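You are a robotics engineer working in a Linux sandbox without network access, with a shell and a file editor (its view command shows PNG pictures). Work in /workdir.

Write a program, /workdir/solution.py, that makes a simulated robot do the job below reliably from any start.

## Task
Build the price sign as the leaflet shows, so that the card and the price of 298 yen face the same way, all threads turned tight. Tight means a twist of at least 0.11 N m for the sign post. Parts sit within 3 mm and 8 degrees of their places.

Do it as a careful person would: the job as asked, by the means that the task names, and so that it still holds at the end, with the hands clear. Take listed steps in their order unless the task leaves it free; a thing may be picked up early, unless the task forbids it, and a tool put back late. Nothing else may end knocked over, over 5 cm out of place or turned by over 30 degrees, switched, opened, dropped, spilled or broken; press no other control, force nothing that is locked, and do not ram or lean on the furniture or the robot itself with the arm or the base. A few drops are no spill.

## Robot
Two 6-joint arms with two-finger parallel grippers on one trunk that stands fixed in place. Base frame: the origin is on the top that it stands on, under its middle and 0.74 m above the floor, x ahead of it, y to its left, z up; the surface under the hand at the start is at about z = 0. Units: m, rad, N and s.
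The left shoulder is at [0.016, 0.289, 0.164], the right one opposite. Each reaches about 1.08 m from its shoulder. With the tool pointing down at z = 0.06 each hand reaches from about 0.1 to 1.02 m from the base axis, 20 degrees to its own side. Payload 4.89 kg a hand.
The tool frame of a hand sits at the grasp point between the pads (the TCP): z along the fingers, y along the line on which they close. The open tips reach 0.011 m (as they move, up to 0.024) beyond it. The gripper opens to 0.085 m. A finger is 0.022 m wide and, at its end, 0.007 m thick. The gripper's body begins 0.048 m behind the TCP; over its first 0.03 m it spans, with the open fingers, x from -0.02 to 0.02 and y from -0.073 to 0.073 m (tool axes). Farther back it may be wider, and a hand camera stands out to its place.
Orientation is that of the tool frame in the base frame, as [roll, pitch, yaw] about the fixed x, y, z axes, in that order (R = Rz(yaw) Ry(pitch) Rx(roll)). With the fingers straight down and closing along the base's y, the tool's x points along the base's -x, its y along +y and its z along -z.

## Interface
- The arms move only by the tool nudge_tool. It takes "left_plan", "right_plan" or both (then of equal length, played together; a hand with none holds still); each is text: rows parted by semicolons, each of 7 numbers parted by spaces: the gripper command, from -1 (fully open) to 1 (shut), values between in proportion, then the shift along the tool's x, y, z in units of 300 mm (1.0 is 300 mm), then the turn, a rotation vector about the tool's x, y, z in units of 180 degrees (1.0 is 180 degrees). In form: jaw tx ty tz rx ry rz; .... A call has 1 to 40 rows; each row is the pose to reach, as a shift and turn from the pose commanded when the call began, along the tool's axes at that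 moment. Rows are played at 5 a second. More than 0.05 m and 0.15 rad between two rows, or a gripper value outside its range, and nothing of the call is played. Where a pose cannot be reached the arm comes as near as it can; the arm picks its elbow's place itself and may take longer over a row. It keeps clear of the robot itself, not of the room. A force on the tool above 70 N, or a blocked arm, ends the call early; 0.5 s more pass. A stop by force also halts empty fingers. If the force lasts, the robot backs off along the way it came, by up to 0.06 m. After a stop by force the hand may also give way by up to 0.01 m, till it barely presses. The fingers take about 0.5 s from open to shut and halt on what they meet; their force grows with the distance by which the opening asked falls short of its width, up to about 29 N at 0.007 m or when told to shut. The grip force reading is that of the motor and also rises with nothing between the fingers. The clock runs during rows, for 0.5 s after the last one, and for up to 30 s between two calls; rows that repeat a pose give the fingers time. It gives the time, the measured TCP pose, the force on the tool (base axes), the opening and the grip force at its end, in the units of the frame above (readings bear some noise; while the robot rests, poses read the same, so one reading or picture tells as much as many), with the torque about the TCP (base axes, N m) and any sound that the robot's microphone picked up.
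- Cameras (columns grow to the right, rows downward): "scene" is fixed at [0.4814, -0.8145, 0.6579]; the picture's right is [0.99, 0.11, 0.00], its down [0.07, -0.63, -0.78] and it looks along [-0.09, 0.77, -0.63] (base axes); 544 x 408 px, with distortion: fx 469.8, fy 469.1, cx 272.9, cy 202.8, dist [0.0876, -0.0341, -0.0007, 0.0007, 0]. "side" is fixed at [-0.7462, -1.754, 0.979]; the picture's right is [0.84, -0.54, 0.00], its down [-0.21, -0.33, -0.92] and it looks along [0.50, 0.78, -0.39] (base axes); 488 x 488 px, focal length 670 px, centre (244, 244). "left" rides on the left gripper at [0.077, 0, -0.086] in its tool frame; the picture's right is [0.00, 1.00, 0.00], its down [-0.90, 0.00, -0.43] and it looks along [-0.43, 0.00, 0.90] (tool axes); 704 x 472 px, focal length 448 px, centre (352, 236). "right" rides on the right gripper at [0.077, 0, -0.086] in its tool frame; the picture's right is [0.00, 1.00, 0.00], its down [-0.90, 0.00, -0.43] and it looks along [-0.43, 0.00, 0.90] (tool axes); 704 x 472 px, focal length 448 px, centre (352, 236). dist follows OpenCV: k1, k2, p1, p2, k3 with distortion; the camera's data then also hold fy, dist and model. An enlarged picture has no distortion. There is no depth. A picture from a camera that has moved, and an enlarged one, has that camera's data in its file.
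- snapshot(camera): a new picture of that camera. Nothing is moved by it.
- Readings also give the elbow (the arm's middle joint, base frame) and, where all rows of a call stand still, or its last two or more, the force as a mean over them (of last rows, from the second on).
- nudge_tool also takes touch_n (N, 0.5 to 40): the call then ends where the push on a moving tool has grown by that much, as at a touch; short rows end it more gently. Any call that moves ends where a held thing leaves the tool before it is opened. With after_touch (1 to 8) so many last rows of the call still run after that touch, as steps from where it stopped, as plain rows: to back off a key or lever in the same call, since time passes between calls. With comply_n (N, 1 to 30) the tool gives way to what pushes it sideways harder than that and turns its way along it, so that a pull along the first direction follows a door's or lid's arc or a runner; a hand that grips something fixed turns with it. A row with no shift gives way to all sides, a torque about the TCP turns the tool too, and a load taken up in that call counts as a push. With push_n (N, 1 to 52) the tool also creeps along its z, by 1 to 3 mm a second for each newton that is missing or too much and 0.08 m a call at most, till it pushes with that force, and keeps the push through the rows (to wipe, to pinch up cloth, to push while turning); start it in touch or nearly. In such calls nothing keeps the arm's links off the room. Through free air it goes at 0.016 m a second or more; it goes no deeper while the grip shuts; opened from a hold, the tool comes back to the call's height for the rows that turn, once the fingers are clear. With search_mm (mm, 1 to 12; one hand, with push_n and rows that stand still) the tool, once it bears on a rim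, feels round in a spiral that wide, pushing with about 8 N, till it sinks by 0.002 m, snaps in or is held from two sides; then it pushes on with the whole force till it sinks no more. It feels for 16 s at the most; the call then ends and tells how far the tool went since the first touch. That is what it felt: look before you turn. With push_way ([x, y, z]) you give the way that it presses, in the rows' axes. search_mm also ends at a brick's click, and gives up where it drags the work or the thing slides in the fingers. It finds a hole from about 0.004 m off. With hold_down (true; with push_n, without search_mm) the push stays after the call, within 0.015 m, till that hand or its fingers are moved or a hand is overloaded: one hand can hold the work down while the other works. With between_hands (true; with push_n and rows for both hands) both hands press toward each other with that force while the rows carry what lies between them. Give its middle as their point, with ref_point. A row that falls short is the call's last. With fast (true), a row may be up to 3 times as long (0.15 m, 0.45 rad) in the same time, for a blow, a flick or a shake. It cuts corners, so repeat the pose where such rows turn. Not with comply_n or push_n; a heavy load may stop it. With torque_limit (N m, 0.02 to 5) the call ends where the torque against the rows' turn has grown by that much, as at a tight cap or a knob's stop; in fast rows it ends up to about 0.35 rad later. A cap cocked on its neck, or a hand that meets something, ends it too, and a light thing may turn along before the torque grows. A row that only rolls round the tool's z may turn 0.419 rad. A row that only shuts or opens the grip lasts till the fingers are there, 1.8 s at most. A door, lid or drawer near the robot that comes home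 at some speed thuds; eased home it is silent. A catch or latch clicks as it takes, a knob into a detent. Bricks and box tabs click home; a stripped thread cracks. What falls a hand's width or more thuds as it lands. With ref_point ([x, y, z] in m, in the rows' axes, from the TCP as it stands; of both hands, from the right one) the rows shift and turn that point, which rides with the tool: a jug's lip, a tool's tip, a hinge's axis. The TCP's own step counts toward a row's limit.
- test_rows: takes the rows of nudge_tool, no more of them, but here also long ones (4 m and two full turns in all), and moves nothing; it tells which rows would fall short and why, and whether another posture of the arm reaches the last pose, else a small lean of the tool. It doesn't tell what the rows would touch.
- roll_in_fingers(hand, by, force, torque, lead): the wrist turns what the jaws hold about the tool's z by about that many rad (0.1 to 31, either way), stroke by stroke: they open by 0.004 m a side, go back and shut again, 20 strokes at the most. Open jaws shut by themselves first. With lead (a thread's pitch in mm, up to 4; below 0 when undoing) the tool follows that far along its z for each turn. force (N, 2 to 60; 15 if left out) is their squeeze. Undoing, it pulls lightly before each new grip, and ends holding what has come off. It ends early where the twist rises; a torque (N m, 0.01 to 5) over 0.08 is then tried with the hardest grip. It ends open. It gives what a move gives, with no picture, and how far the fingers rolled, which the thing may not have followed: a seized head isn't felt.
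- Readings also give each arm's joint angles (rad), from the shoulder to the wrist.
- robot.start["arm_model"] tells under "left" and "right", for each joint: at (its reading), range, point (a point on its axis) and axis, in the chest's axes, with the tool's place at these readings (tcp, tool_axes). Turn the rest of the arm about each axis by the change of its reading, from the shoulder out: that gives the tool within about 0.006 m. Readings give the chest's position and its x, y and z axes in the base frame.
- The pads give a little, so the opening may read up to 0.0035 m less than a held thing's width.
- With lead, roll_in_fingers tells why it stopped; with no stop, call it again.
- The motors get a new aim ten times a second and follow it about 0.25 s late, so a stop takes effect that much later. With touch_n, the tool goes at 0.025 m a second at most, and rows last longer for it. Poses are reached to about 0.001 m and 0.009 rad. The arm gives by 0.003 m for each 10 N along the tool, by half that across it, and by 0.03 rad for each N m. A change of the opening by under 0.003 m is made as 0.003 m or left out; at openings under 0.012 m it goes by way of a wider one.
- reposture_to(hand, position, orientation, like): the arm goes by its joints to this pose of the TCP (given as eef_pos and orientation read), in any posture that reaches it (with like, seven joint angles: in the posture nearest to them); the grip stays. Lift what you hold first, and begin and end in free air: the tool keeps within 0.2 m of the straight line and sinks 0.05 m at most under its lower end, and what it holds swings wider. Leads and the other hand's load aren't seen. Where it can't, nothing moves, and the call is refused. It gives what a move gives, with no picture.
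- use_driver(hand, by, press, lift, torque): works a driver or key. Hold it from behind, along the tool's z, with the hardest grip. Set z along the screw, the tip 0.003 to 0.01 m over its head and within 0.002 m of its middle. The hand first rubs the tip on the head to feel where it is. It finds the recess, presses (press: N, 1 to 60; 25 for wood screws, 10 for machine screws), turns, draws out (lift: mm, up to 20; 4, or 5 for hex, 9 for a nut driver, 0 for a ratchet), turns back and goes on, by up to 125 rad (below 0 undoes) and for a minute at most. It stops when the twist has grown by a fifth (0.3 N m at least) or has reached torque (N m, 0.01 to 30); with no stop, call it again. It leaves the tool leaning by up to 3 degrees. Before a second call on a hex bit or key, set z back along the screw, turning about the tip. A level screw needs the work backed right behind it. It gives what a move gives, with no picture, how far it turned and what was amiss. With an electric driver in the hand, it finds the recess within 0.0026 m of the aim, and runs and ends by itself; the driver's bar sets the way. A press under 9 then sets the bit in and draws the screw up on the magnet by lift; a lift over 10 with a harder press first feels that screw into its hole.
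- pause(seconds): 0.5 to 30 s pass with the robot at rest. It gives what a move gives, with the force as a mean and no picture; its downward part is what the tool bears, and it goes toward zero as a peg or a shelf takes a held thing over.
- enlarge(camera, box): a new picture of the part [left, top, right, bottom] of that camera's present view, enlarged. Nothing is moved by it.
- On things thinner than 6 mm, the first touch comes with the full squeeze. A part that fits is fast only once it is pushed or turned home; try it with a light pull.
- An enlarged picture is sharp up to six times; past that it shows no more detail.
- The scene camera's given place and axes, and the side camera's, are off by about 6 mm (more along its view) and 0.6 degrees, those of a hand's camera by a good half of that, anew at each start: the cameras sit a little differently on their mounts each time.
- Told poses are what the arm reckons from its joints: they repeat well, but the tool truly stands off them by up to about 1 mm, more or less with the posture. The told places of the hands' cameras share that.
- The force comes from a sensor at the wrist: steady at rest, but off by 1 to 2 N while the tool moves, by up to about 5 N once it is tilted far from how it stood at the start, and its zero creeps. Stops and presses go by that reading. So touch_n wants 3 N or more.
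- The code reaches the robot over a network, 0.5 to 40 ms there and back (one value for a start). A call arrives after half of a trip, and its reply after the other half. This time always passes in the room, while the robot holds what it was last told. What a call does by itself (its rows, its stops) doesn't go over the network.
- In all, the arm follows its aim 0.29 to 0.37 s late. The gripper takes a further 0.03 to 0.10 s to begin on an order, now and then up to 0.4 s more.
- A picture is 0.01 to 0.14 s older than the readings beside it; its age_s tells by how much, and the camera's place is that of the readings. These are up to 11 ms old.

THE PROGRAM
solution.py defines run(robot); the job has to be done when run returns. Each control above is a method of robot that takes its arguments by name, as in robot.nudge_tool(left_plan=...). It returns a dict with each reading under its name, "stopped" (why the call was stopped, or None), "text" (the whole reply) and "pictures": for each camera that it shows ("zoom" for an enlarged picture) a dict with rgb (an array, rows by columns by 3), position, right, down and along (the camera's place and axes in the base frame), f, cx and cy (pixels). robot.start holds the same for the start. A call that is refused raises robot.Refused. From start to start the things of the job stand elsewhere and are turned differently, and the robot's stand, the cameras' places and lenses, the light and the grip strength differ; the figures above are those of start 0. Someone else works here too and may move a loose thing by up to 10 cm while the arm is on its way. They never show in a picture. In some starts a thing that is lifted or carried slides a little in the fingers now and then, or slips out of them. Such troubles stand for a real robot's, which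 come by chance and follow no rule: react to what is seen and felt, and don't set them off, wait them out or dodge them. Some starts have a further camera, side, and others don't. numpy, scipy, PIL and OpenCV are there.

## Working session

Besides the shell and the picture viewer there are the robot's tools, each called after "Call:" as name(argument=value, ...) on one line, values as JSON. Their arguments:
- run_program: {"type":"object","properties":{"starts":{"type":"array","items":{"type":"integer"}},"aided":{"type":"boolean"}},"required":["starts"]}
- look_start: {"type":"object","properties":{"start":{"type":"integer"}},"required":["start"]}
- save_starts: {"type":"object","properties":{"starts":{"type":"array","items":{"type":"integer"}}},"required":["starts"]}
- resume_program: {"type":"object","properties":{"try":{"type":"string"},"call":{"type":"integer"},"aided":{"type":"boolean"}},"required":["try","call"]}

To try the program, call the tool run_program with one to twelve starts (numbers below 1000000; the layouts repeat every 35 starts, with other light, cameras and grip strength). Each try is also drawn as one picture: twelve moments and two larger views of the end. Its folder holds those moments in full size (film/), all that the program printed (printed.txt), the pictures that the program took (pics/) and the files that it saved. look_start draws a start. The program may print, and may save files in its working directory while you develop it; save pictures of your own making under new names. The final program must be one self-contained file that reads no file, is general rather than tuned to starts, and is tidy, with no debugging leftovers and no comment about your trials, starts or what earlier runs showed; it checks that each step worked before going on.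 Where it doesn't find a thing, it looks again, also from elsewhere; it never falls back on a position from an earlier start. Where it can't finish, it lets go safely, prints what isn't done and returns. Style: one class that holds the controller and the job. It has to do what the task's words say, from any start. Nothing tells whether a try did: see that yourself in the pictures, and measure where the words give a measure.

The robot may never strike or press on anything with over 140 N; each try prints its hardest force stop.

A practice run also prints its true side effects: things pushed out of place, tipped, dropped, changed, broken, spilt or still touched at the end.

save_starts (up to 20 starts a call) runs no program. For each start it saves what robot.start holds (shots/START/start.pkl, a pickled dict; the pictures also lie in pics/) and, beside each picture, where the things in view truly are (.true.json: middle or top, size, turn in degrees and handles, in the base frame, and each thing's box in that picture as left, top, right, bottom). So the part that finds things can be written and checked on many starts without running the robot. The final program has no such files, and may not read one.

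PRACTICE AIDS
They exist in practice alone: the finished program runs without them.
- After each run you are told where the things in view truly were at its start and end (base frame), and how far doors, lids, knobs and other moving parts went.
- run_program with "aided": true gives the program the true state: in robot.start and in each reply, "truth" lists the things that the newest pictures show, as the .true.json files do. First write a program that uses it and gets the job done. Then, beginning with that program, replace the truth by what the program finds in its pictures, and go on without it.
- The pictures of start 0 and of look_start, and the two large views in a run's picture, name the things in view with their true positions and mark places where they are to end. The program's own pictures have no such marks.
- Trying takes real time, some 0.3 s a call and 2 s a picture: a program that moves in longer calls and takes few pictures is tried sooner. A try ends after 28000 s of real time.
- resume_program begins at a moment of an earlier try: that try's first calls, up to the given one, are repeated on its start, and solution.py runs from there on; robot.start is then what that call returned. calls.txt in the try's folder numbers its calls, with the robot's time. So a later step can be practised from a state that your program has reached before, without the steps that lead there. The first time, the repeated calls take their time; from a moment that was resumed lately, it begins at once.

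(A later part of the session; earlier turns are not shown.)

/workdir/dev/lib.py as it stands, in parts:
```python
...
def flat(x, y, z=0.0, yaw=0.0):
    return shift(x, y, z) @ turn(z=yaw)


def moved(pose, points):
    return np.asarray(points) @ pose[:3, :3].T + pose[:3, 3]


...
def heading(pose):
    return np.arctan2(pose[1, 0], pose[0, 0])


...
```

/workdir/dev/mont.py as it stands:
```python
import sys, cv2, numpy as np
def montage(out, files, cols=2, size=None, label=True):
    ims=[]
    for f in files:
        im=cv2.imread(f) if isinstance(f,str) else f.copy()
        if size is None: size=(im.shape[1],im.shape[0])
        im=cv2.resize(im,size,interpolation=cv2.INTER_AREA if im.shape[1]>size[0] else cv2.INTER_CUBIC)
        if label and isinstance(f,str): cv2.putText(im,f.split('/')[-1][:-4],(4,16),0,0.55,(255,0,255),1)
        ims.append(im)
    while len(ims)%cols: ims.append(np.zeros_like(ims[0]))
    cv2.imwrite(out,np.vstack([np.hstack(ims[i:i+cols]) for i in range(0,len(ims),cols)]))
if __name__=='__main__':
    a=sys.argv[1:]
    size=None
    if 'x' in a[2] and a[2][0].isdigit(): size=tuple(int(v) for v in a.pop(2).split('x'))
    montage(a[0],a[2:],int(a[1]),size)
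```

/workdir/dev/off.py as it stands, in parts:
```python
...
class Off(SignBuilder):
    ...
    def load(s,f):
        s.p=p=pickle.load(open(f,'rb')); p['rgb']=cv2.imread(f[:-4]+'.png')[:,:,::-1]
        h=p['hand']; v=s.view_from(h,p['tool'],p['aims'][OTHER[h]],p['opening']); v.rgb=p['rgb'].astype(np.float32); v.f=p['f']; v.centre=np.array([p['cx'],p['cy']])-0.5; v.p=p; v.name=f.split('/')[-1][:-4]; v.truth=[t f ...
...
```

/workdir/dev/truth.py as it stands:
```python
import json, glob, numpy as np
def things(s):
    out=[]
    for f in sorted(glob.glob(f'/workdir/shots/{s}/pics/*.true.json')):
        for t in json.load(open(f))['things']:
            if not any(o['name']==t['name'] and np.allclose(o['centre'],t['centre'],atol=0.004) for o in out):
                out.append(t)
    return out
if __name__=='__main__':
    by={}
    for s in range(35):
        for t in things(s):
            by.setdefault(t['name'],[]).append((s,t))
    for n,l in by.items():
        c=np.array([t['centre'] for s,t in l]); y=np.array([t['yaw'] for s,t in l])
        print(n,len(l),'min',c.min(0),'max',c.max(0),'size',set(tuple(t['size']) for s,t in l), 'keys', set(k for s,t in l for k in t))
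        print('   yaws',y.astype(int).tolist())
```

```bash
cd /workdir/dev; cat p4_find.py; cat x_log.py
```

```text
    # ------------------------------------------------------------------ finding things

    def shows(self, view, tint):
        """For each pixel of the picture, whether it has this colour."""
        if not view.masks:
            colours = cv2.GaussianBlur(view.rgb, (0, 0), 0.7) / self.greys[view.hand]
            sparse = colours[::4, ::4]
            greys = sparse[(sparse.min(2) > 0.5) & (np.ptp(sparse, axis=2) < 0.08)]
            colours /= np.median(greys) if len(greys) else 1.0
            measures = np.dstack([self.tint(colours, "red"), self.tint(colours, "yellow"), colours.mean(2)])
            view.masks = {name: cv2.inRange(measures, *limits) for name, limits in COLOURS.items()}
        return view.masks[tint].astype(np.float32) / 255

    def colour_map(self, views, tint, xs, ys, height, things):
        """For each cell of a level grid, the share of the pictures in which it has this colour."""
        grid = np.stack([*np.meshgrid(xs, ys), np.full((len(ys), len(xs)), height)], -1)
        coarse, votes, voters = grid[2::4, 2::4], 0.01, 0.1
        for view in views:
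            seen = self.in_sight(view, coarse.reshape(-1, 3), things).reshape(coarse.shape[:2])
            seen = cv2.resize(seen.astype(np.float32), grid.shape[1::-1]) > 0.99
            pixels = self.project(view, grid).clip(-9, 999).astype(np.float32)
            votes = votes + seen * cv2.remap(self.shows(view, tint), pixels, None, cv2.INTER_LINEAR)
            voters = voters + seen
        return (votes / voters).astype(np.float32)

    def candidates(self, views, kind, cue, rest, area, things):
        """Poses in the area at which a patch of colour has the shape of this piece of the thing, with their scores."""
        tint, _, first = cue
        middle = moved(rest, first).mean(0)
        pieces = [moved(rest, corners) - middle for name, is_body, corners in LOOKS[kind] if name == tint and is_body or corners is first]
        pieces = [corners for corners in pieces if corners[:, 2].min() < 0.005]
        xs, ys = (np.arange(low, high, CELL) for low, high in zip(*area))
        colour = self.colour_map(views, tint, xs, ys, middle[2], things)
        radius = np.hypot(*np.vstack(pieces)[:, :2].T).max()
        size, count = int(radius / CELL) + 6, 1 if kind in ROUND_KINDS and rest[2, 2] > 0.99 else 12 + int(radius / 0.002)
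        best, yaws = np.full(colour.shape, -1.0), np.zeros(colour.shape)
        for yaw in np.linspace(-np.pi, 0, count, endpoint=False):
            inside = np.zeros((2 * size + 1,) * 2, np.float32)
            for corners in pieces:
                cells = moved(turn(z=yaw), corners)[:, :2] / CELL + size
                cv2.fillConvexPoly(inside, cv2.convexHull(np.round(cells * 16).astype(np.int32)), 1.0, shift=4)
            around = cv2.dilate(inside, np.ones((9, 9))) - cv2.dilate(inside, np.ones((3, 3)))
            score = cv2.filter2D(colour, -1, inside / inside.sum() - 1.3 * around / around.sum(), borderType=0)
            yaws[score > best], best = yaw, np.maximum(best, score)
        peaks = np.argwhere((best >= cv2.dilate(best, np.ones((11, 11)))) & (best > max(0.12, best.max() / 3)))
        for row, column in sorted(peaks, key=lambda cell: -best[tuple(cell)]):
            centre = np.array([[xs[column], ys[row], middle[2]]])
            if all(self.distance_to(thing, centre)[0] > 0.003 for thing in things):
                yield flat(*centre[0, :2], 0, yaws[row, column]) @ shift(*-middle[:2]) @ rest, best[row, column]

    def search(self, views, kind, rest, area=TABLE, but=None):
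        """The fits of those things of this kind in the area that are not known yet, the surest first."""
        known, found = [thing for thing in self.things if but is None or but not in (thing, thing.holder)], []
        cues = LOOKS[kind][:2 if kind == "tube" else 1]
        for pose, score in chain(*(islice(self.candidates(views, kind, cue, rest, area, known), 14) for cue in cues)):
            shown = [view for view in views if self.in_sight(view, moved(pose, LOOKS[kind][0][2]), []).any()]
            fit = self.locate(shown, kind, pose, self.looseness(kind, 0.008), 0.006 if kind in ROUND_KINDS else 0.012, but)
            fit.score, outline = score, moved(fit.pose, self.corners(kind))
            base = np.array([[*outline.mean(0)[:2], outline[:, 2].min() + 0.003]])
            is_free = all(self.distance_to(thing, base)[0] > 0 for thing in known)
            if fit.count > 20 and is_free and all(apart(fit.pose, other.pose) > 0.015 for other in found):
                found.append(fit)
        return sorted(found, key=lambda fit: -fit.share - fit.score / 2)

    @staticmethod
    def looseness(kind, play):
        """The freedom of a thing that stands on the table."""
        return play, play, 0, 0, 0, 0 if kind in ROUND_KINDS else play * 10

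    # ------------------------------------------------------------------ looking about

    def vantage(self, hand, points, facing, other_tools, before):
        """The rating and the tool pose from which the hand sees the points best, unlike the views before."""
        best, middle = (-np.inf, None), points.mean(0)
        for lean, azimuth, distance in product((0.1, 0.45, 0.75, 1.0), ROUND, (0.32, 0.42, 0.52)):
            ray = moved(turn(z=azimuth) @ turn(y=lean), UP)
            eye = middle + distance * ray
            tool = flat(*eye, azimuth + np.pi) @ turn(y=0.3 - lean) @ DOWN @ shift(*-CAMERA[:3, 3])
            rating = min(ray @ facing, 0.75) - distance - 0.1 * apart(tool, self.aim[hand])
            rating -= 0.6 * any(np.linalg.norm(self.camera(view)[:3, 3] - eye) < 0.12 for view in before)
            if rating + 3 < best[0] or min(self.body_gap(hand, tool, FULL_OPENING, other) for other in other_tools) < 0.015:
                continue
            arm = self.arm_shape(hand, tool)
            spheres = np.vstack([self.hand_shape(tool, FULL_OPENING), arm.far, arm.middle])
            if (spheres[:, 2] - spheres[:, 3]).min() > self.headroom and self.room_gap(spheres) > 0.04:
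                view = self.view_from(hand, tool, other_tools[0], FULL_OPENING)
                rating += 3 * self.in_sight(view, points, self.things).mean()
                if rating > best[0]:
                    best = rating, tool
        return best

    def go_and_look(self, points, facing=UP, before=()):
        """Brings the better placed of the empty hands to where it sees the points, and tells which."""
        options = [(*self.vantage(hand, points, facing, [self.park_pose(OTHER[hand], bearing)], before), hand, bearing)
                   for hand in HANDS for bearing in PARKS if not self.held[hand]]
        _, tool, hand, bearing = max(options, key=lambda option: option[0] + 0.1 * (option[2] == self.busy) + 0.1 * option[3])
        if tool is None:
            raise Trouble("no hand gets a view of the place")
        self.make_way(hand, bearing)
        self.set_opening(hand, FULL_OPENING)
        self.travel(hand, tool)
        return hand

    def more_views(self, views, near):
        """Adds views of the table, one at a time: of the places least seen so far, from that point outward."""
        spots = np.array([(x, y, 0.015) for x in np.arange(0.02, 0.6, 0.03) for y in np.arange(-0.62, 0.6, 0.03)])
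        bases = np.array([ARM_BASE, ARM_BASE * MIRROR["left"], (0, 0, 0)])
        free = np.linalg.norm((spots[:, None] - bases)[..., :2], axis=2).min(1) > 0.095
        spots = spots[np.all([free] + [self.distance_to(thing, spots) > 0.01 for thing in self.things], 0)]
        cost = np.linalg.norm((spots - near)[:, :2], axis=1)
        for _ in range(10):
            seen = sum(self.in_sight(view, spots, self.things) * 1.0 for view in views)
            spot = spots[np.argmin(cost + 0.35 * seen)]
            patch = np.linalg.norm(spots - spot, axis=1) < 0.07
            cost[patch] += 0.2
            views.append(self.picture(self.go_and_look(spots[patch], UP, views)))
            yield

    def add(self, kind, pose, holder=None, entry=0.0):
        """Notes a thing; a part that comes on a holder has its home there."""
        seat = holder and inverse(holder.pose) @ pose
        home = holder and Record(holder=holder, seat=seat, entry=entry)
        self.things.append(Record(kind=kind, name=kind, pose=pose, holder=holder, seat=seat, home=home, grip=None))
        return self.things[-1]

    def place(self, thing, pose):
        """Notes where a thing is now, and with it what it holds."""
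        thing.pose = pose
        for part in self.things:
            if part.holder is thing:
                part.pose = pose @ part.seat
        if thing.holder:
            thing.seat = inverse(thing.holder.pose) @ pose

    def look_down(self, hand):
        """Pictures of the hand's half of the table from above; they also tell how its camera sits."""
        views, fingers, side = [], [], MIRROR[hand][1]
        for x, y, yaw in SURVEY:
            self.travel(hand, flat(x, y * side, 0.52, yaw * side) @ turn(y=CAMERA_TILT) @ DOWN @ shift(*-CAMERA[:3, 3]))
            views.append(self.picture(hand))
            fingers += [self.picture(hand, window) for window in FINGER_WINDOWS if len(views) < 3]
        if not self.calibrate(hand, views + fingers):
            raise Trouble(f"the {hand} camera does not show its fingers as it should")
        self.park(hand)
        return views

    def survey(self):
        """Finds everything on the table and reads the tiles and the card."""
        for hand in HANDS:
            self.go(hand, self.at_height(self.aim[hand], 0.4))
        self.park("left")
        views, found = self.look_down("right") + self.look_down("left"), {}
        for kind, (count, height) in STOCK.items():
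            for _ in range(count):
                for _ in chain([None], self.more_views(views, np.array([0.3, 0, 0]))):
                    fits = self.search(views, kind, shift(z=height))
                    if fits and fits[0].share > (0.4 if kind == "leaflet" else SURE):
                        break
                else:
                    raise Trouble(f"a {kind} is nowhere to be seen")
                found[kind] = self.add(kind, fits[0].pose, found["peg block"] if kind == "post" else None, 0.014)
        self.sign, self.headroom = found["foot"], 0.12
        tiles = [self.add("tile", found["tile rack"].pose @ shift(x, 0, 0.006), found["tile rack"], 0.014) for x in RACK_SLOTS]
        self.read(tiles)
        self.read([self.add("card", found["card rack"].pose @ shift(z=0.006), found["card rack"], 0.014)])
        for tile, mark in zip(tiles, self.marks_on(tiles)):
            tile.name = f"tile {mark}"

    def read(self, parts):
        """Looks at the faces of flat parts that stand in a row; notes their print, and which face has it."""
        unread, before = list(parts), []
        for _ in range(5):
            points = np.vstack([moved(part.pose, PRINTS[part.kind][::4, ::4].reshape(-1, 3)) for part in unread])
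            view = self.close_up(self.go_and_look(points, -unread[0].pose[:3, 1], before), points)
            before.append(view)
            for part in list(unread):
                fit = self.locate([view], part.kind, part.pose, (0.002, 0.001, 0, 0.01, 0, 0.01), 0.003, part)
                face = moved(fit.pose, PRINTS[part.kind])
                if self.in_sight(view, face.reshape(-1, 3), self.standing_near(part.pose, part)).mean() < 0.85:
                    continue
                green = self.colours(view, self.project(view, face))[..., 1]
                part.print = np.clip(3 - 4 * green / np.percentile(green, 85), 0, 1)
                if moved(inverse(part.pose), self.camera(view)[:3, 3])[1] > 0:
                    continue
                if part.print.mean() > 0.04:
                    unread = [other for other in unread if other is not part]
                else:
                    self.place(part, part.pose @ turn(z=np.pi))
                    part.home.seat = part.home.seat @ turn(z=np.pi) if part.holder is part.home.holder else part.home.seat
            if not unread:
                return
        raise Trouble(f"the print on the {parts[0].kind} cannot be read")

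    @staticmethod
    def marks_on(tiles):
        return ["yen", "5", "8", "2", "9"]

    def confirm(self, views, holder):
        """Tells whether the pictures show the holder and its load about where they were, and notes just where."""
        fit = self.locate_with_load(views, holder, self.looseness(holder.kind, 0.002), 0.005)
        if fit.share > 0.5 and fit.worst > 0.3 and fit.doubt[:2].max() < 0.001:
            self.place(holder, fit.pose)
            return True
        return False

    def track(self, views, holder):
        """Tells whether the pictures show the holder, where it was or at a new place."""
        last = holder.pose
        if self.confirm(views, holder):
            return True
        for fit in self.search(views, holder.kind, np.eye(4), (last[:2, 3] - 0.28, last[:2, 3] + 0.28), holder)[:3]:
            self.place(holder, fit.pose @ turn(z=np.pi * (fit.pose[:3, 0] @ last[:3, 0] < 0)))
            if self.confirm(views, holder):
                return True
        self.place(holder, last)
        return False

    def seek_holder(self, holder, views):
        for _ in chain([None], self.more_views(views, holder.pose[:3, 3].copy())):
            if views and self.track(views, holder):
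                return
        raise Trouble(f"the {holder.name} is nowhere to be seen")

    def seek(self, thing, places=()):
        """Finds a thing that is not where it was thought to be: at one of these places, or on the table."""
        views, places = [], [place for place in places if apart(place.holder.pose, thing.pose) < 0.25]
        for place in places:
            self.seek_holder(place.holder, views)
        for _ in chain([None] * len(views[:1]), self.more_views(views, thing.pose[:3, 3].copy())):
            options = [(self.locate(views, thing.kind, shift(z=rise) @ place.holder.pose @ place.seat,
                                    (0.001, 0.001, 0.002, 0.02, 0.02, 0.01), 0.004, thing), place.holder)
                       for place in places for rise in np.arange(0, place.entry + 0.004, 0.008)]
            for rest, level in product(RESTS.get(thing.kind, [np.eye(4)]), (0, 0.01)):
                options += [(fit, None) for fit in self.search(views, thing.kind, shift(z=level) @ rest, TABLE, thing)[:2]
                            if (self.distance_to(self.sign, fit.pose[None, :3, 3] * [1, 1, 0])[0] <= 0.001) == (level > 0)]
            fit, holder = max(options, key=lambda option: option[0].share * (option[0].count > 25), default=(None, None))
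            if fit and fit.count > 25 and fit.share > SURE + 0.15 * (len(views) == 1):
                thing.holder = holder
                return self.place(thing, fit.pose)
        raise Trouble(f"the {thing.name} is nowhere to be seen")
import pickle, traceback, time
NAMES = {'sign foot': 'foot', 'sign post': 'post', 'black price rail': 'black rail', 'red card rail': 'red rail', 'two tile': 'tile 2', 'nine tile': 'tile 9', 'eight tile': 'tile 8', 'five tile': 'tile 5',
         'yen tile': 'tile yen', 'spacer tube': 'tube', 'red end cap': 'cap', 'croquette card': 'card', 'orange offer flag': 'flag', 'peg block': 'peg block', 'tile rack': 'tile rack', 'card rack': 'card rack', 'price sign leaflet': 'leaflet'}
def true_thing(t):
    name = NAMES.get(t['name'])
    if name is None: return None
    pose = flat(*t['centre'][:2], t['foot_top_z'][0], np.radians(t['yaw']))
    if name == 'leaflet': pose = pose @ shift(y=-0.0965)
    return Record(name=name, kind='tile' if name.startswith('tile ') and name != 'tile rack' else name, pose=pose, seat=None, holder=None, grip=None, tilt=t['tilt'], centre=np.array(t['centre']))
def mm(v): return '[' + ' '.join('%.1f' % (a * 1000) for a in np.ravel(v)) + ']'
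class Spy:
    def __init__(s, robot): s.r = robot; s.start = robot.start; s.truth = []; s.n = 0
    def __getattr__(s, name):
        def call(**k):
            out = getattr(s.r, name)(**k); s.n += 1
            if name in ('snapshot', 'enlarge'): s.truth = out.get('truth') or []
            s.last = out
            return out
        return call
class Logged(SignBuilder):
    def __init__(self, robot):
        super().__init__(Spy(robot)); self.n = 0; self.logf = open('log.txt', 'w'); self.tag = 'survey'
    def log(self, *a): print('%.0f c%d v%d' % (self.reading['clock'], self.robot.n, self.n - 1), *a, file=self.logf, flush=True)
    def true(self, kind, pose): return min([t for t in map(true_thing, self.robot.truth) if t and t.kind == kind], key=lambda t: np.linalg.norm((t.pose - pose)[:3, 3]), default=None)
    def err(self, kind, pose):
        t = self.true(kind, pose)
        return '' if t is None else 'true-est %s tilt %s' % (mm(pose[:3, :3].T @ (t.centre - moved(pose, [0, 0, self.corners(kind)[:, 2].max() / 2]))), t.tilt)
    def picture(self, hand, window=None):
        v = super().picture(hand, window); name = 'v%03d_%s' % (self.n, self.tag.replace(' ', '')); self.n += 1
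        cv2.imwrite(name + '.png', v.rgb[:, :, ::-1].astype(np.uint8))
        strip = lambda t: {k: (getattr(x, 'name', 1) if isinstance(x, Record) else x) for k, x in vars(t).items() if k != 'first'}
        pickle.dump(dict(hand=hand, tool=v.tool, f=v.f, cx=v.centre[0] + .5, cy=v.centre[1] + .5, opening=self.opening(hand), other_opening=self.opening(OTHER[hand]), aims={h: self.tool(h) for h in HANDS},
            things=[strip(t) for t in self.things], held=self.held[self.busy] and strip(self.held[self.busy]), busy=self.busy, truth=self.robot.truth, mounts=self.mounts, greys=self.greys), open(name + '.pkl', 'wb'))
        return v
    def tagged(self, tag, f, *a):
        old, self.tag = self.tag, tag
        try: return f(*a)
        finally: self.tag = old
    def fit(self, *a, **k):
        self.last = super().fit(*a, **k); self.fits.append(self.last); return self.last
    fits = []
    def shares(self):
        s = ' '.join('%.2f/%d' % (f.share, f.count) for f in self.fits[-3:]); self.fits = []; return s
    def search(self, views, kind, *a):
        out = super().search(views, kind, *a); self.shares()
        (self.sign or not out or out[0].share < 0.75 - 0.25 * (kind == 'leaflet')) and self.log('  search', kind, len(views), [('%.2f/%.2f' % (f.score, f.share), f.pose[:2, 3].round(3).tolist()) for f in out[:2]]); return out
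    def read(self, parts):
        self.tagged('read', super().read, parts); self.log('read', self.shares(), [round(float(p.print.mean()), 2) for p in parts])
        pickle.dump([p.print for p in parts], open('print_%s.pk' % parts[0].kind, 'wb'))
    def seek(self, thing, places=()):
        self.log('SEEK', thing.name); was = thing.pose
        self.tagged(thing.name + '_seek', super().seek, thing, places); self.shares()
        self.log('SOUGHT', thing.name, was[:3, 3].round(3), '->', thing.pose[:3, 3].round(3), 'up %.2f' % thing.pose[2, 2], 'on', thing.holder and thing.holder.name, self.err(thing.kind, thing.pose))
    def look_at_part(self, h, part):
        was = part.pose; self.fits = []; ok = self.tagged(part.name + '_look', super().look_at_part, h, part)
        self.log('  look', 'ok' if ok else 'NOTSEEN', self.shares(), mm((inverse(was) @ part.pose)[:2, 3]), self.err(part.kind, part.pose)); return ok
    def take(self, part, target): return self.tagged(part.name + '_first', super().take, part, target)
    def put(self, h, place): return self.tagged(self.held[h].name + '_held', super().put, h, place)
    def find_load(self, view, h):
        part = self.held[h]; f = super().find_load(view, h); c = inverse(part.grip) @ f.grip; self.fits = []
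        self.log('  load' if view.hand == h else '  side', '%.2f/%d' % (f.share, f.count), mm(c[[0, 2], 3]), '%.1fdeg' % np.degrees(rotation_vector(c)[1]), self.err(part.kind, self.tool(h) @ f.grip)); return f
    def second_look(self, h, place, final):
        n = self.n; self.tagged(self.held[h].name + '_side', super().second_look, h, place, final)
        if n == self.n: self.log('  NO SIDE VIEW')
    def feel_in(self, h):
        t = self.tool(h); super().feel_in(h); self.log('  FELT', mm((self.tool(h) - t)[:3, 3]), str(self.reading['stopped'])[29:90])
    def insert(self, h, goal, entry):
        ok = super().insert(h, goal, entry)
        if not ok: self.log('  INSERT FAILED')
        return ok
    def confirm(self, views, holder):
        was = holder.pose; ok = super().confirm(views, holder); f = self.last; self.fits = []
        self.log('  confirm', holder.name, 'ok' if ok else 'NO', '%.2f/%d w%.2f' % (f.share, f.count, f.worst), 'doubt', mm(f.doubt[:2]), mm((inverse(was) @ f.pose)[:2, 3]), self.err(holder.kind, f.pose)); return ok
    def seek_holder(self, holder, views):
        self.log('SEEKHOLDER', holder.name); self.tagged('holder', super().seek_holder, holder, views)
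    def choose_grasp(self, part, goal):
        way = super().choose_grasp(part, goal)
        self.log('grasp', part.name, way.hand, 'tilt %.0f' % np.degrees(np.arccos(-way.grip[2, 2].clip(-1, 1))), 'gap %.3f' % way.gap, 'direct' if way.direct else 'ASIDE'); return way
    def play(self, hand, poses, **options):
        stopped = super().play(hand, poses, **options)
        if stopped and 'as much as was asked' not in stopped and 'search_mm' not in options: self.log('  STOP', stopped[:110])
        sound = {k: v for k, v in self.reading.items() if 'sound' in k or 'heard' in k or 'mic' in k}
        if sound: self.log('  SOUND', sound)
        return stopped
    def lower(self, h, goal, force):
        left = super().lower(h, goal, force); self.log('  lowered', force, 'left %.1f' % (left * 1000), '' if self.reading['stopped'] else 'NOSTOP'); return left
    def mean_twist(self, h, post, count):
        t = super().mean_twist(h, post, count); self.tw.append(t); return t
    def tighten(self, post):
        self.tw = []
        try: super().tighten(post)
        finally: self.log('  tight', self.busy, ' '.join('%.2f' % (t - self.tw[0]) for t in self.tw[1:]))
    def run_down(self, h):
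        z = self.tool(h)[2, 3]; super().run_down(h); self.log('  rundown', mm(self.tool(h)[2, 3] - z), self.reading['stopped'][:60])
    def check_seat(self, h, part):
        self.fits = []
        try: self.tagged(part.name + '_after', super().check_seat, h, part)
        finally: f = self.last; self.log('  SEAT', part.name, self.shares(), mm((inverse(part.pose) @ f.pose)[:3, 3]), self.err(part.kind, part.pose))
    def free_hands(self, target):
        super().free_hands(target)
def run(robot):
    b = Logged(robot); show = print
    globals()['print'] = lambda *a, **k: show(*a, **k) if k else b.log('TROUBLE', *a)
    try: b.build(); b.log('DONE cpu %.0f' % time.process_time())
    except Exception:
        b.log('FAIL', traceback.format_exc().splitlines()[-1], [l.split(', in ')[-1] + l.split('line')[1].split(',')[0] for l in traceback.format_exc().splitlines() if ', in ' in l])
        robot.pause(seconds=1); b.tag = 'fail'; b.picture(b.busy)
```

```bash
cd /workdir/dev; cat dry.py off.py lg.sh sub.py t8.py; ls ../runs ../shots; nproc
```

```text
"""Kinematic dry run of the planner on the saved layouts."""
import sys,time,pickle,os; sys.path[:0]=['/workdir/dev']
from lib import *
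import lib
from truth import things
FOOT=pickle.load(open('/workdir/dev/foot.pkl','rb'))
class Dry(SignBuilder):
    def __init__(s,st):
        s.st=st; s.reading=pickle.load(open(f'/workdir/shots/{st}/start.pkl','rb'))
        s.aim={h:SignBuilder.tool(s,h) for h in HANDS}; s.tool=lambda h:s.aim[h]
        super().__init__(Record(start=s.reading)); s.t=0; s.notes=[]; lib.print=lambda m:s.notes.append('!'+m[:-15]); s.swing=0
    def opening(s,h): return GRIPS[s.held[h].kind].width if s.held[h] else (1-s.jaw[h])/2*FULL_OPENING
    def play(s,h,poses,**o):
        s.t+=len(poses)*0.2+0.6; s.aim[h]=poses[-1]
        if s.held[h]: s.held[h].pose=s.aim[h]@s.held[h].grip
    def lower(s,h,goal,f): s.play(h,[shift(z=0.004*(s.held[h].kind=='post' and goal[2,3]==0.01))@goal@inverse(s.held[h].grip)]); return 0
    def picture(s,h,window=None): return s.view_from(h,s.aim[h],s.aim[OTHER[h]],0.085)
    def look_at_part(s,*a): return True
    confirm=check_seat=run_down=seek=look_at_part
    def on_card(s,view,goal,*a): return goal
    def look_at_load(s,v,h):
        p=s.held[h]
        if s.swing and p.kind in RAILS and not hasattr(p,'swung'): P=shift(z=0.016); p.grip=p.grip@P@turn(y=s.swing)@inverse(P); p.swung=1; p.pose=s.aim[h]@p.grip
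        return p.kind not in (*RAILS,'card')
    def locate_with_load(s,*a): return Record(share=0)
    def find_load(s,*a): s.sided=True; return Record(share=0)
    def second_look(s,h,*a):
        s.sided=False; super().second_look(h,*a)
        if not s.sided: s.notes.append('noside '+s.held[h].name)
    def mean_twist(s,*a): s.tw=getattr(s,'tw',0)+0.3; return s.tw
    def sleeve_grip(s,post):
        h,b,tool=super().sleeve_grip(post); g=min(s.work_gap(h,s.about(post,-a)@tool,0.045,s.park_pose(OTHER[h],b),post) for a in (0,0.3,0.6))
        if g<0.003: s.notes.append('sleeve %.3f'%g)
        return h,b,tool
    def survey(s):
        for h in HANDS: s.aim[h]=s.park_pose(h,-0.9)
        L=[t for t in map(true_thing,things(s.st)) if t]; T={t.name:t for t in L}
        s.sign=s.add('foot',FOOT.get(s.st,flat(0.33,0.03,0,-np.pi/2))); s.headroom=0.12
        rack=s.add('tile rack',T['tile 8'].pose@shift(z=-0.006)); cr=s.add('card rack',T['card'].pose@shift(z=-0.006))
        posts=[t for t in L if t.kind=='post']; d=posts[1].pose[:2,3]-posts[0].pose[:2,3]
        pb=s.add('peg block',flat(*(posts[0].pose[:2,3]+d/2),0,np.arctan2(d[1],d[0])))
        for t in L:
            if t.kind in ('post','tube','cap','flag','leaflet',*RAILS): s.add(t.kind,t.pose,pb if t.kind=='post' else None,0.014)
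        for x,m in zip(RACK_SLOTS,["yen","5","8","2","9"]): s.add('tile',rack.pose@shift(x,0,0.006),rack,0.014).name='tile '+m
        s.add('card',cr.pose@shift(z=0.006),cr,0.014)
    def choose_grasp(s,part,goal):
        w=super().choose_grasp(part,goal); tl=np.degrees(np.arccos(-w.grip[2,2].clip(-1,1)))
        if not w.direct or w.gap<0.001: s.notes.append('%s:%s%.0f%s%s'%(part.name,w.hand[0],tl,'' if w.direct else ' ASIDE',' gap %.3f'%w.gap if w.gap<0.001 else ''))
        return w
if __name__=='__main__':
  for st in map(int,sys.argv[2:]):
    d=Dry(st); t0=time.time(); d.swing=float(sys.argv[1])
    try: d.build(); r='ok'
    except Trouble as e: r='FAIL '+str(e)
    n=[x for i,x in enumerate(d.notes) if x not in d.notes[:i]]
    print(st,r,'cpu %.0f'%(time.time()-t0),'; '.join(n),flush=True)
"""Offline harness: rebuilds views from saved pictures."""
import sys,pickle,glob,time; sys.path[:0]=['/workdir/dev']
from lib import *
from mont import montage
np.set_printoptions(precision=2,suppress=True,linewidth=220)
RUNS=sorted(glob.glob('/workdir/runs/013_*'))+[d for d in sorted(glob.glob('/workdir/runs/016_*')) if not d.endswith('start1')]
class Off(SignBuilder):
    def __init__(s,d,cal=True):
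        s.d=d; s.mounts=dict.fromkeys(HANDS,CAMERA); s.greys=dict.fromkeys(HANDS,np.full(3,140.)); s.things=[]; s.held=dict.fromkeys(HANDS); s.sign=None
        s.files=[f for f in sorted(glob.glob(d+'/v*.pkl')) if 'hand' in pickle.load(open(f,'rb'))]
        if cal:
            import os
            if cal!='new' and os.path.exists(d+'/cal.pk'): s.mounts,s.greys=pickle.load(open(d+'/cal.pk','rb')); return
            vs=[s.load(f) for f in s.files if 'survey' in f or 'fing' in f]
            s.cal={h:s.calibrate(h,[v for v in vs if v.hand==h]) for h in HANDS}
            pickle.dump((s.mounts,s.greys),open(d+'/cal.pk','wb'))
    def tool(s,h): return s.p['tool'] if h==s.p['hand'] else s.p['aims'][h]
    def opening(s,h): return s.p['opening'] if h==s.p['hand'] else s.p.get('other_opening',0.085)
    def load(s,f):
        s.p=p=pickle.load(open(f,'rb')); p['rgb']=cv2.imread(f[:-4]+'.png')[:,:,::-1]
        h=p['hand']; v=s.view_from(h,p['tool'],p['aims'][OTHER[h]],p['opening']); v.rgb=p['rgb'].astype(np.float32); v.f=p['f']; v.centre=np.array([p['cx'],p['cy']])-0.5; v.p=p; v.name=f.split('/')[-1][:-4]; v.truth=[t for t in map(true_thing,p['truth'] or []) if t]; return v
    def views(s,pat): return [s.load(f) for f in s.files if pat in f.split('/')[-1]]
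    def draw(s,v,kind,pose,things=(),im=None,col=(0,255,0),k=2):
        if im is None: im=cv2.resize(v.rgb[:,:,::-1].astype(np.uint8),None,fx=k,fy=k,interpolation=cv2.INTER_CUBIC)
        for tint,pts,ways in s.edges(v,kind,pose,list(things)):
            for u in s.project(v,moved(pose,pts)): cv2.circle(im,tuple(int(a) for a in ((u+0.5)*k-0.5)*16),16,col,-1,cv2.LINE_AA,4)
        return im
class Run(Off):
    """State as the program had it at a saved picture."""
    def __init__(s,d): super().__init__(d if '/' in d else '/workdir/runs/'+d,cal=False)
    def at(s,n):
        v=s.load([f for f in s.files if '/v%03d_'%n in f][0]); p=v.p; s.mounts,s.greys=p['mounts'],p['greys']
        s.things=[Record(**t) for t in p['things']]
        for t in s.things:
            t.holder=next((x for x in s.things if x.name==t.holder),None) if t.holder else None
        s.held=dict.fromkeys(HANDS); s.part=None
        if p['held']: s.part=s.held[p['busy']]=min([t for t in s.things if t.name==p['held']['name']],key=lambda t:np.abs(t.pose-p['held']['pose']).sum())
        s.sign=s.things[0] if s.things else None; return v
    def get(s,name): return [t for t in s.things if t.name==name][0]
    def show(s,v,things,k=1,box=None,poses={}):
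        im=None
        for t in things: im=s.draw(v,t.kind,poses.get(t.name,t.pose),[x for x in s.things if x is not t],im,k=k)
        if im is None: im=cv2.resize(v.rgb[:,:,::-1].astype(np.uint8),None,fx=k,fy=k)
        cv2.putText(im,v.name,(4,16),0,0.55,(255,0,255),1); return im
#!/bin/bash
# notable lines of the logs of a run
for d in /workdir/runs/$1*; do echo "== $(basename $d)"; grep -E "TROUBLE|FAIL|DONE|SOUGHT|NOTSEEN| NO |FELT|ASIDE|STOP|tight|${2:-zzzz}" $d/log.txt | cut -d' ' -f2- | cut -c1-${W:-150} | uniq | head -${N:-25}; done
def sub(f,a,b):
    s=open(f).read(); assert s.count(a)==1,(f,a,s.count(a)); open(f,'w').write(s.replace(a,b))
def cut(f,a,b,new):
    s=open(f).read(); i=s.index(a); j=s.index(b,i+1) if b else len(s); open(f,'w').write(s[:i]+new+s[j:])
from off import *
for d in [RUNS[int(i)] for i in sys.argv[1:]]:
    o=Off(d); vs=o.views('survey'); T=[t for v in vs for t in v.truth]; out=[]; t0=time.time()
    for kind,(n,z) in STOCK.items():
        fs=o.search(vs,kind,shift(z=z)); s=kind[:1]+kind[-3:]
        for i,f in enumerate(fs[:n+1]):
            t=min([t for t in T if t.kind==kind],key=lambda t:apart(t.pose,f.pose),default=None); e=apart(t.pose,f.pose)*1000 if t else -1
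            if i<n: o.add(kind,f.pose); s+=' %.0f%s'%(f.share*100,'!%.0f'%e if e>3.5 else '')
            else: s+=' (%.0f)'%(f.share*100)
        out.append(s+(' MISSING' if len(fs)<n else ''))
    print(d[-7:],'%.0fs'%(time.time()-t0),' | '.join(out),flush=True)
../runs:
003_start0
004_start0
005_start0
006_start0
006_start1
006_start2
007_start0
008_start0
009_start0
010_start0
011_start0
012_start0
012_start1
013_start0
013_start1
013_start2
013_start3
014_start1
015_start1
016_start1
016_start10
016_start11
016_start12
016_start4
016_start5
016_start6
016_start7
016_start8
016_start9
017_start0
017_start2
018_start0
018_start2
019_start0
020_start2
021_start1
021_start3
021_start4
021_start5
022_start4

../shots:
0
1
10
11
12
13
14
15
16
17
18
19
2
20
21
22
23
24
25
26
27
28
29
3
30
31
32
33
34
4
5
6
7
8
9
2
```

View /workdir/start0/pics/000_scene.png

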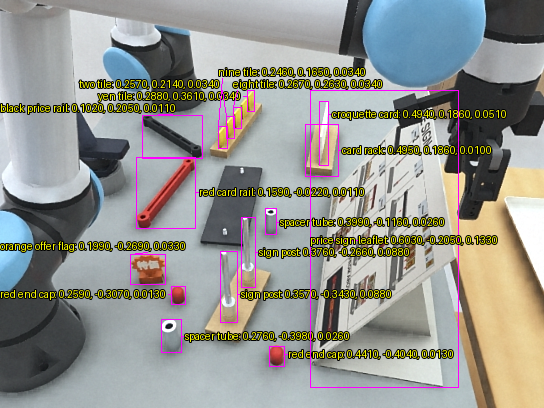

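```bash
cd /workdir; ls runs/021_start5 | grep -v '^v' ; ls runs/021_start5/film; cat runs/021_start5/log.txt | cut -c1-140 | head -70; for f in runs/*/print_tile.pk; do echo $f; done
```

```text
calls.txt
film
film.png
log.txt
pics
print_card.pk
print_tile.pk
printed.txt
solution.py
00_0s.png
01_27s.png
02_73s.png
03_100s.png
04_192s.png
05_240s.png
06_348s.png
07_436s.png
08_516s.png
09_653s.png
10_769s.png
11_938s.png
73 c31 v16 read 1.00/43 1.00/43 1.00/43 [0.27, 0.43, 0.46, 0.4, 0.43]
76 c33 v17 read 0.80/88 [0.29]
76 c33 v17 grasp post left tilt 0 gap 0.030 direct
79 c35 v18   look ok 0.96/120 1.00/51 [0.6 -1.0] true-est [-0.9 0.7 0.5] tilt 0
82 c37 v19   look ok 0.92/119 0.90/51 [-0.2 0.1] true-est [-0.7 0.6 0.5] tilt 0
92 c42 v20   load 0.98/52 [-0.7 -0.6] 0.4deg true-est [0.9 -0.6 0.3] tilt 0
92 c42 v20   confirm foot ok 0.99/167 w0.88 doubt [0.1 0.1] [0.6 -0.1] true-est [0.3 1.4 0.5] tilt 0
100 c46 v20   lowered 5 left 4.1 
181 c48 v20   rundown [-4.5] the twist at the wrist rose to the torque asked for
184 c51 v21   SEAT post 1.00/51 [-0.6 0.4 -0.8] true-est [0.3 -0.3 0.5] tilt 0
221 c75 v21   tight left 0.17 0.12 0.14 0.14 0.22 0.21
221 c75 v21 grasp post left tilt 0 gap 0.105 direct
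227 c77 v22   look ok 0.96/98 1.00/51 [0.7 -0.1] true-est [-0.4 0.8 0.5] tilt 0
230 c79 v23   look ok 0.99/95 1.00/51 [0.2 -0.2] true-est [-0.7 0.9 0.5] tilt 0
240 c84 v24   load 1.00/52 [-0.4 -0.2] 0.2deg true-est [1.3 0.4 0.7] tilt 0
240 c84 v24   confirm foot ok 0.99/104 w0.91 doubt [0.1 0.1] [-0.7 0.3] true-est [1.0 0.1 0.5] tilt 0
247 c88 v24   lowered 5 left 3.8 
330 c90 v24   rundown [-5.6] the twist at the wrist rose to the torque asked for
334 c93 v25   SEAT post 1.00/52 [-0.4 0.1 -0.7] true-est [1.0 -0.5 0.5] tilt 0
379 c127 v25   tight left 0.06 0.12 0.06 0.09 0.14 0.14 0.15 0.10 0.10 0.27 0.17
379 c127 v25 grasp black rail left tilt 54 gap 0.011 ASIDE
392 c131 v26   look ok 0.86/262 [1.6 1.8] true-est [-0.9 0.1 0.0] tilt 0
394 c133 v27   look ok 0.86/208 [0.4 -0.2] true-est [-1.3 0.3 0.0] tilt 0
400 c137 v28   load 0.80/167 [0.3 -1.8] -1.2deg true-est [-2.0 0.1 1.3] tilt 0
408 c139 v29   load 0.83/174 [0.7 -2.4] -1.5deg true-est [-1.8 0.0 2.5] tilt 0
413 c141 v29   lowered 4 left -0.2 
416 c143 v29 grasp black rail left tilt 0 gap 0.025 direct
420 c145 v30   look ok 0.90/226 [-0.2 -0.8] true-est [-0.8 0.8 0.0] tilt 0
422 c147 v31   look ok 0.93/198 [-0.6 0.3] true-est [-0.2 0.5 0.0] tilt 0
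436 c152 v32   load 0.87/138 [-0.0 -1.6] 0.1deg true-est [-1.1 -0.3 1.2] tilt 0
436 c152 v32   confirm foot ok 0.99/164 w0.88 doubt [0.1 0.1] [0.1 -0.4] true-est [0.9 0.5 0.5] tilt 0
446 c155 v33   side 0.88/212 [-0.0 -0.7] -0.1deg true-est [-0.5 -0.0 0.6] tilt 0
464 c160 v33   lowered 5 left -0.5 
467 c163 v34   SEAT black rail 0.87/159 [0.7 0.1 -0.0] true-est [0.1 -0.5 0.0] tilt 0
467 c163 v34 grasp tile 2 left tilt 0 gap 0.008 direct
476 c165 v35   look ok 0.89/51 0.90/38 0.90/40 [1.3 0.1] true-est [0.1 1.5 -0.0] tilt 0
478 c167 v36   look ok 1.00/43 1.00/43 1.00/43 [0.0 0.9] true-est [0.0 0.6 -0.0] tilt 0
490 c172 v37   load 0.96/48 [-0.0 -0.1] -0.0deg true-est [-0.4 0.5 0.6] tilt 0
490 c172 v37   confirm foot ok 0.86/158 w0.95 doubt [0.1 0.1] [0.9 -0.2] true-est [0.0 0.7 0.5] tilt 0
496 c176 v37   lowered 5 left 14.1 
500 c177 v37   FELT [-0.8 -0.4 -14.0]  it sank and bears again, or is held from two sides; the comm
503 c180 v38   SEAT tile 2 0.91/52 [-0.4 0.7 0.3] true-est [-1.0 -0.1 0.0] tilt 0
503 c180 v38 grasp tile 9 left tilt 0 gap 0.001 direct
511 c182 v39   look ok 0.98/54 1.00/43 0.98/54 [-0.8 -0.1] true-est [0.4 0.3 0.0] tilt 0
513 c184 v40   look ok 1.00/54 1.00/54 1.00/43 [-0.2 0.5] true-est [0.5 -0.2 0.0] tilt 0
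525 c189 v41   load 1.00/48 [0.0 -0.2] 0.0deg true-est [0.8 0.9 -0.0] tilt 0
525 c189 v41   confirm foot ok 0.62/93 w1.00 doubt [0.1 0.1] [-0.4 0.2] true-est [0.4 0.5 0.5] tilt 0
532 c193 v41   lowered 5 left 13.9 
535 c194 v41   FELT [1.4 0.6 -14.0]  it sank and bears again, or is held from two sides; the comm
538 c197 v42   SEAT tile 9 0.93/33 [-0.2 1.9 -0.2] true-est [0.4 0.6 0.0] tilt 0
538 c197 v42 grasp tile 8 left tilt 0 gap 0.008 direct
546 c199 v43   look ok 0.81/51 0.92/40 0.70/50 [0.7 0.6] true-est [-0.5 0.1 -0.0] tilt 0
548 c201 v44   look ok 0.96/51 0.93/51 0.98/49 [0.3 -0.9] true-est [-0.8 1.0 -0.0] tilt 0
561 c206 v45   load 1.00/46 [-0.1 -0.1] 0.0deg true-est [-0.8 0.5 0.1] tilt 0
561 c206 v45   confirm foot ok 0.75/114 w1.00 doubt [0.1 0.1] [-0.2 0.2] true-est [0.6 0.3 0.5] tilt 0
567 c210 v45   lowered 5 left 14.2 
586 c211 v45   FELT [-1.0 -0.7 -14.3] 
590 c215 v46   SEAT tile 8 0.96/37 [0.1 -0.1 -0.1] true-est [-0.4 -0.8 0.0] tilt 0
590 c215 v46 grasp tile yen left tilt 0 gap 0.008 direct
596 c217 v47   look ok 1.00/54 0.97/43 0.97/43 [-1.0 2.2] true-est [-0.5 -0.5 0.0] tilt 0
598 c219 v48   look ok 0.98/49 0.98/40 0.98/48 [0.3 -0.1] true-est [-0.8 -0.3 -0.0] tilt 0
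612 c225 v49   load 1.00/46 [-0.0 0.0] -0.0deg true-est [0.5 0.3 0.6] tilt 0
612 c225 v49   confirm foot ok 0.64/121 w0.97 doubt [0.1 0.1] [-1.3 -0.6] true-est [0.9 0.9 0.5] tilt 0
619 c229 v49   lowered 5 left 13.9 
623 c230 v49   FELT [0.1 -0.4 -14.2]  it sank and bears again, or is held from two sides; the comm
626 c233 v50   SEAT tile yen 1.00/19 [1.0 0.4 -0.4] true-est [0.9 0.7 0.0] tilt 1
626 c233 v50 grasp tube left tilt 12 gap 0.024 direct
637 c236 v51   look ok 0.95/56 [0.7 -1.3] true-est [-0.1 1.1 0.0] tilt 0
639 c238 v52   look ok 0.97/56 [-0.1 -0.1] true-est [-0.1 1.1 0.0] tilt 0
653 c243 v53   load 0.84/48 [0.2 -0.4] -0.0deg true-est [0.9 0.1 -0.3] tilt 0
runs/017_start0/print_tile.pk
runs/017_start2/print_tile.pk
runs/018_start0/print_tile.pk
runs/018_start2/print_tile.pk
runs/021_start1/print_tile.pk
runs/021_start3/print_tile.pk
runs/021_start4/print_tile.pk
runs/021_start5/print_tile.pk
```

```bash
cd /workdir/dev; rm -f m1.png; cat > t15.py <<'E'
import pickle,glob,numpy as np,cv2
rows=[]
for f in sorted(glob.glob('/workdir/runs/*/print_tile.pk')):
    P=pickle.load(open(f,'rb')); C=pickle.load(open(f.replace('tile','card'),'rb'))
    rows.append(np.hstack([np.pad(1-p,1,constant_values=0.5) for p in P+C]))
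A=np.hstack([np.vstack(rows[:4]),np.vstack(rows[4:8])])
cv2.imwrite('m1.png',cv2.resize((A*255).astype(np.uint8),None,fx=3,fy=3,interpolation=cv2.INTER_NEAREST))
M=np.mean([pickle.load(open(f,'rb')) for f in glob.glob('/workdir/runs/*/print_tile.pk')],0)
for r in range(33): print(' '.join(''.join('#' if v>0.5 else '.' for v in m[r]) for m in M))
E
python3 t15.py
```

```text
......................... ......................... ......................... ......................... .........................
......................... ......................... ......................... ......................... .........................
......................... .....###############..... ..........#####.......... ...........####.......... ...........####..........
......................... .....###############..... .......###########....... ........##########....... ........##########.......
......................... .....###############..... ......#############...... ......#############...... .......############......
......................... .....###############..... .....###############..... ......##############..... ......##############.....
......................... .....###############..... .....###############..... .....################.... .....###############.....
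......................... .....######.............. ....########.#######..... .....#######.########.... .....#######..#######....
......................... .....######.............. ....#######...#######.... .....######...#######.... .....######...#######....
......................... .....######.............. ....#######...#######.... ....#######....######.... .....######...#######....
....#################.... .....######.#####........ ....#######...######..... ....#######....######.... ....#######...#######....
....#################.... .....##############...... ....#######...######..... ....#######...#######.... ....#######...#######....
....#################.... .....##############...... .....###############..... ....#######...#######.... ....#######...#######....
....###....###....###.... .....###############..... .....##############...... ..............#######.... .....######...#######....
....###....###....###.... .....###############..... ......############....... .............#######..... .....#######.########....
....###....###....###.... .....######...#######.... .....##############...... .............#######..... .....################....
....###....###....###.... .....######...#######.... .....###############..... ............#######...... .....################....
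....###....###....###.... ..............#######.... ....#######..#######..... ...........#######....... ......###############....
....#################.... ..............#######.... ....#######...#######.... ..........########....... .......##############....
....#################.... ..............#######.... ....#######...#######.... .........########........ ..............#######....
....#################.... ....#######...#######.... ....#######...#######.... ........########......... ..............#######....
....###...........###.... ....#######...#######.... ....#######...#######.... .......########.......... ..............#######....
....###...........###.... ....#######...#######.... ....#######...#######.... .......#######........... .....######...#######....
....###...........###.... ....#######...#######.... ....#######...######..... ......#######............ .....######...#######....
....###...........###.... ....#######...#######.... ....########.#######..... .....########............ .....######...#######....
....###...........###.... ....################..... .....###############..... .....################.... .....###############.....
....###...........###.... .....###############..... .....###############..... .....################.... .....###############.....
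....###........######.... .....##############...... ......#############...... ....#################.... ......#############......
....###........######.... .......###########....... .......###########....... ....#################.... .......###########.......
....###........#####..... .........#######......... ........########......... ....#################.... .........########........
....##..........###...... ......................... ......................... ......................... .........................
......................... ......................... ......................... ......................... .........................
......................... ......................... ......................... ......................... .........................
```

View /workdir/dev/m1.png

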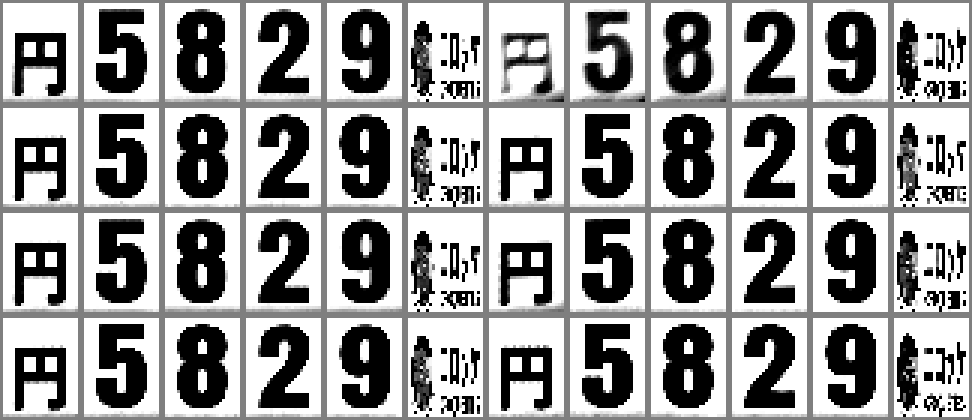

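```bash
cd /workdir/dev; cat > t16.py <<'E'
import pickle,glob,numpy as np,cv2
M=np.mean([pickle.load(open(f,'rb')) for f in glob.glob('/workdir/runs/*/print_tile.pk')],0)
order=[3,1,2,4,0]
S=[cv2.resize(M[i][2:30,4:21].astype(np.float32),(11,14),interpolation=cv2.INTER_AREA) for i in order]
for r in range(14): print('    '+'  '.join(''.join('#' if v>0.5 else '.' for v in m[r]) for m in S))
T=np.array([(m>0.5).ravel() for m in S],float)
for f in sorted(glob.glob('/workdir/runs/*/print_tile.pk')):
    P=pickle.load(open(f,'rb')); A=np.array([cv2.resize(P[i][2:30,4:21].astype(np.float32),(11,14),interpolation=cv2.INTER_AREA).ravel() for i in order])
    C=np.corrcoef(A,T)[:5,5:]; print(np.diag(C).round(2),(C-np.eye(5)).max(1).round(2))
E
python3 t16.py
cat > t17.py <<'E'
from off import *
from truth import things
F=pickle.load(open('foot.pkl','rb')); print({k:(v[:2,3].round(3),round(np.degrees(heading(v)))) for k,v in F.items()})
out={}
for st in range(35):
    S=pickle.load(open(f'/workdir/shots/{st}/start.pkl','rb')); p=S['pictures']['scene']; g=p['rgb'].astype(float).mean(2); g=cv2.GaussianBlur(g,(0,0),0.7)
    R=np.array([p['right'],p['down'],p['along']])
    def px(P):
        l=(P-p['position'])@R.T; return l[:,:2]/l[:,2:]*p['f']+[p['cx'],p['cy']]
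    ins=np.array([(a,b,0.01) for a in np.linspace(-.122,.122,16) for b in (-.038,0,.038)])
    outs=np.array([(a,b,0.004) for a in np.linspace(-.122,.122,16) for b in (-.055,.055)]+[(a,b,0.004) for a in (-.143,.143) for b in np.linspace(-.04,.04,10)])
    best=[]
    for x in np.arange(0.2,0.5,0.005):
        for y in np.arange(-0.25,0.25,0.005):
            T=flat(x,y,0,-np.pi/2); s=lambda P:map_coordinates(g,px(moved(T,P))[:,::-1].T,order=1,mode='nearest')
            i,o=s(ins),s(outs); m=np.median(i); best.append(((np.abs(i-m)<12).mean()*(m<110)+(o>m+25).mean(),x,y))
    b=max(best); out[st]=flat(b[1],b[2],0,-np.pi/2); print(st,np.round(b,3),end=' | ')
pickle.dump(out,open('foot2.pkl','wb'))
E
python3 t17.py
```

```text
    ...#####...  .#########.  ...#####...  ...#####...  ...........
    .#########.  .#########.  .#########.  ..########.  ...........
    .##########  .####......  ##########.  .##########  ...........
    #####..####  .###.......  ####...####  .####..####  ...........
    #####..####  .########..  ####..#####  #####..####  ###########
    .#....#####  .#########.  .#########.  #####..####  ##..###..##
    ......####.  .####.#####  .########..  .##########  ##...#...##
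    .....####..  .......####  ##########.  .##########  ##...#...##
    ....#####..  .......####  ####...####  ...########  ###########
    ..#####....  ####...####  ####..#####  .......####  ###########
    ..####.....  #####..####  ####..#####  .####..####  ##.......##
    .##########  ###########  ##########.  .####.#####  ##.......##
    ###########  .#########.  .#########.  .#########.  ##......###
    ###########  ..#######..  ..#######..  ..#######..  ##.....####
[0.9  0.89 0.86 0.91 0.96] [ 0.34  0.47  0.49  0.52 -0.04]
[0.9  0.91 0.87 0.9  0.95] [ 0.37  0.44  0.57  0.55 -0.05]
[0.91 0.9  0.86 0.91 0.95] [ 0.35  0.47  0.49  0.53 -0.05]
[0.91 0.91 0.87 0.9  0.95] [ 0.37  0.44  0.56  0.54 -0.05]
[0.9  0.87 0.84 0.89 0.81] [ 0.37  0.48  0.53  0.57 -0.03]
[0.91 0.91 0.87 0.9  0.95] [ 0.36  0.44  0.55  0.56 -0.05]
[0.92 0.91 0.87 0.89 0.95] [ 0.35  0.44  0.56  0.56 -0.05]
[0.92 0.91 0.88 0.88 0.95] [ 0.34  0.44  0.55  0.58 -0.05]
{0: (array([ 0.31, -0.04]), -90), 4: (array([0.36, 0.11]), -90), 1: (array([0.31, 0.11]), -90)}
0 [ 1.88  0.31 -0.03] | 1 [1.98 0.32 0.12] | 2 [1.98 0.35 0.12] | 3 [ 1.92  0.37 -0.01] | 4 [2.   0.36 0.11] | 5 [1.3  0.34 0.2 ] | 6 [2.   0.34 0.1 ] | 7 [1.94 0.36 0.13] | 8 [1.86 0.35 0.01] | 9 [1.92 0.35 0.06] | 10 [ 1.34  0.35 -0.1 ] | 11 [1.94 0.34 0.01] | 12 [1.86 0.36 0.01] | 13 [1.98 0.37 0.02] | 14 [ 1.96  0.38 -0.01] | 15 [1.98 0.34 0.1 ] | 16 [1.52 0.34 0.01] | 17 [1.9  0.28 0.1 ] | 18 [1.94 0.35 0.01] | 19 [2.   0.36 0.11] | 20 [1.44 0.37 0.14] | 21 [1.98 0.37 0.03] | 22 [1.94 0.35 0.07] | 23 [1.96 0.35 0.12] | 24 [1.98 0.36 0.01] | 25 [ 2.    0.35 -0.09] | 26 [1.9  0.36 0.04] | 27 [ 1.98  0.35 -0.02] | 28 [1.98 0.38 0.02] | 29 [ 1.37  0.36 -0.1 ] | 30 [2.   0.36 0.06] | 31 [1.94 0.36 0.02] | 32 [1.98 0.35 0.1 ] | 33 [1.9  0.37 0.06]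 | 34 [1.96 0.33 0.1 ] | 
```

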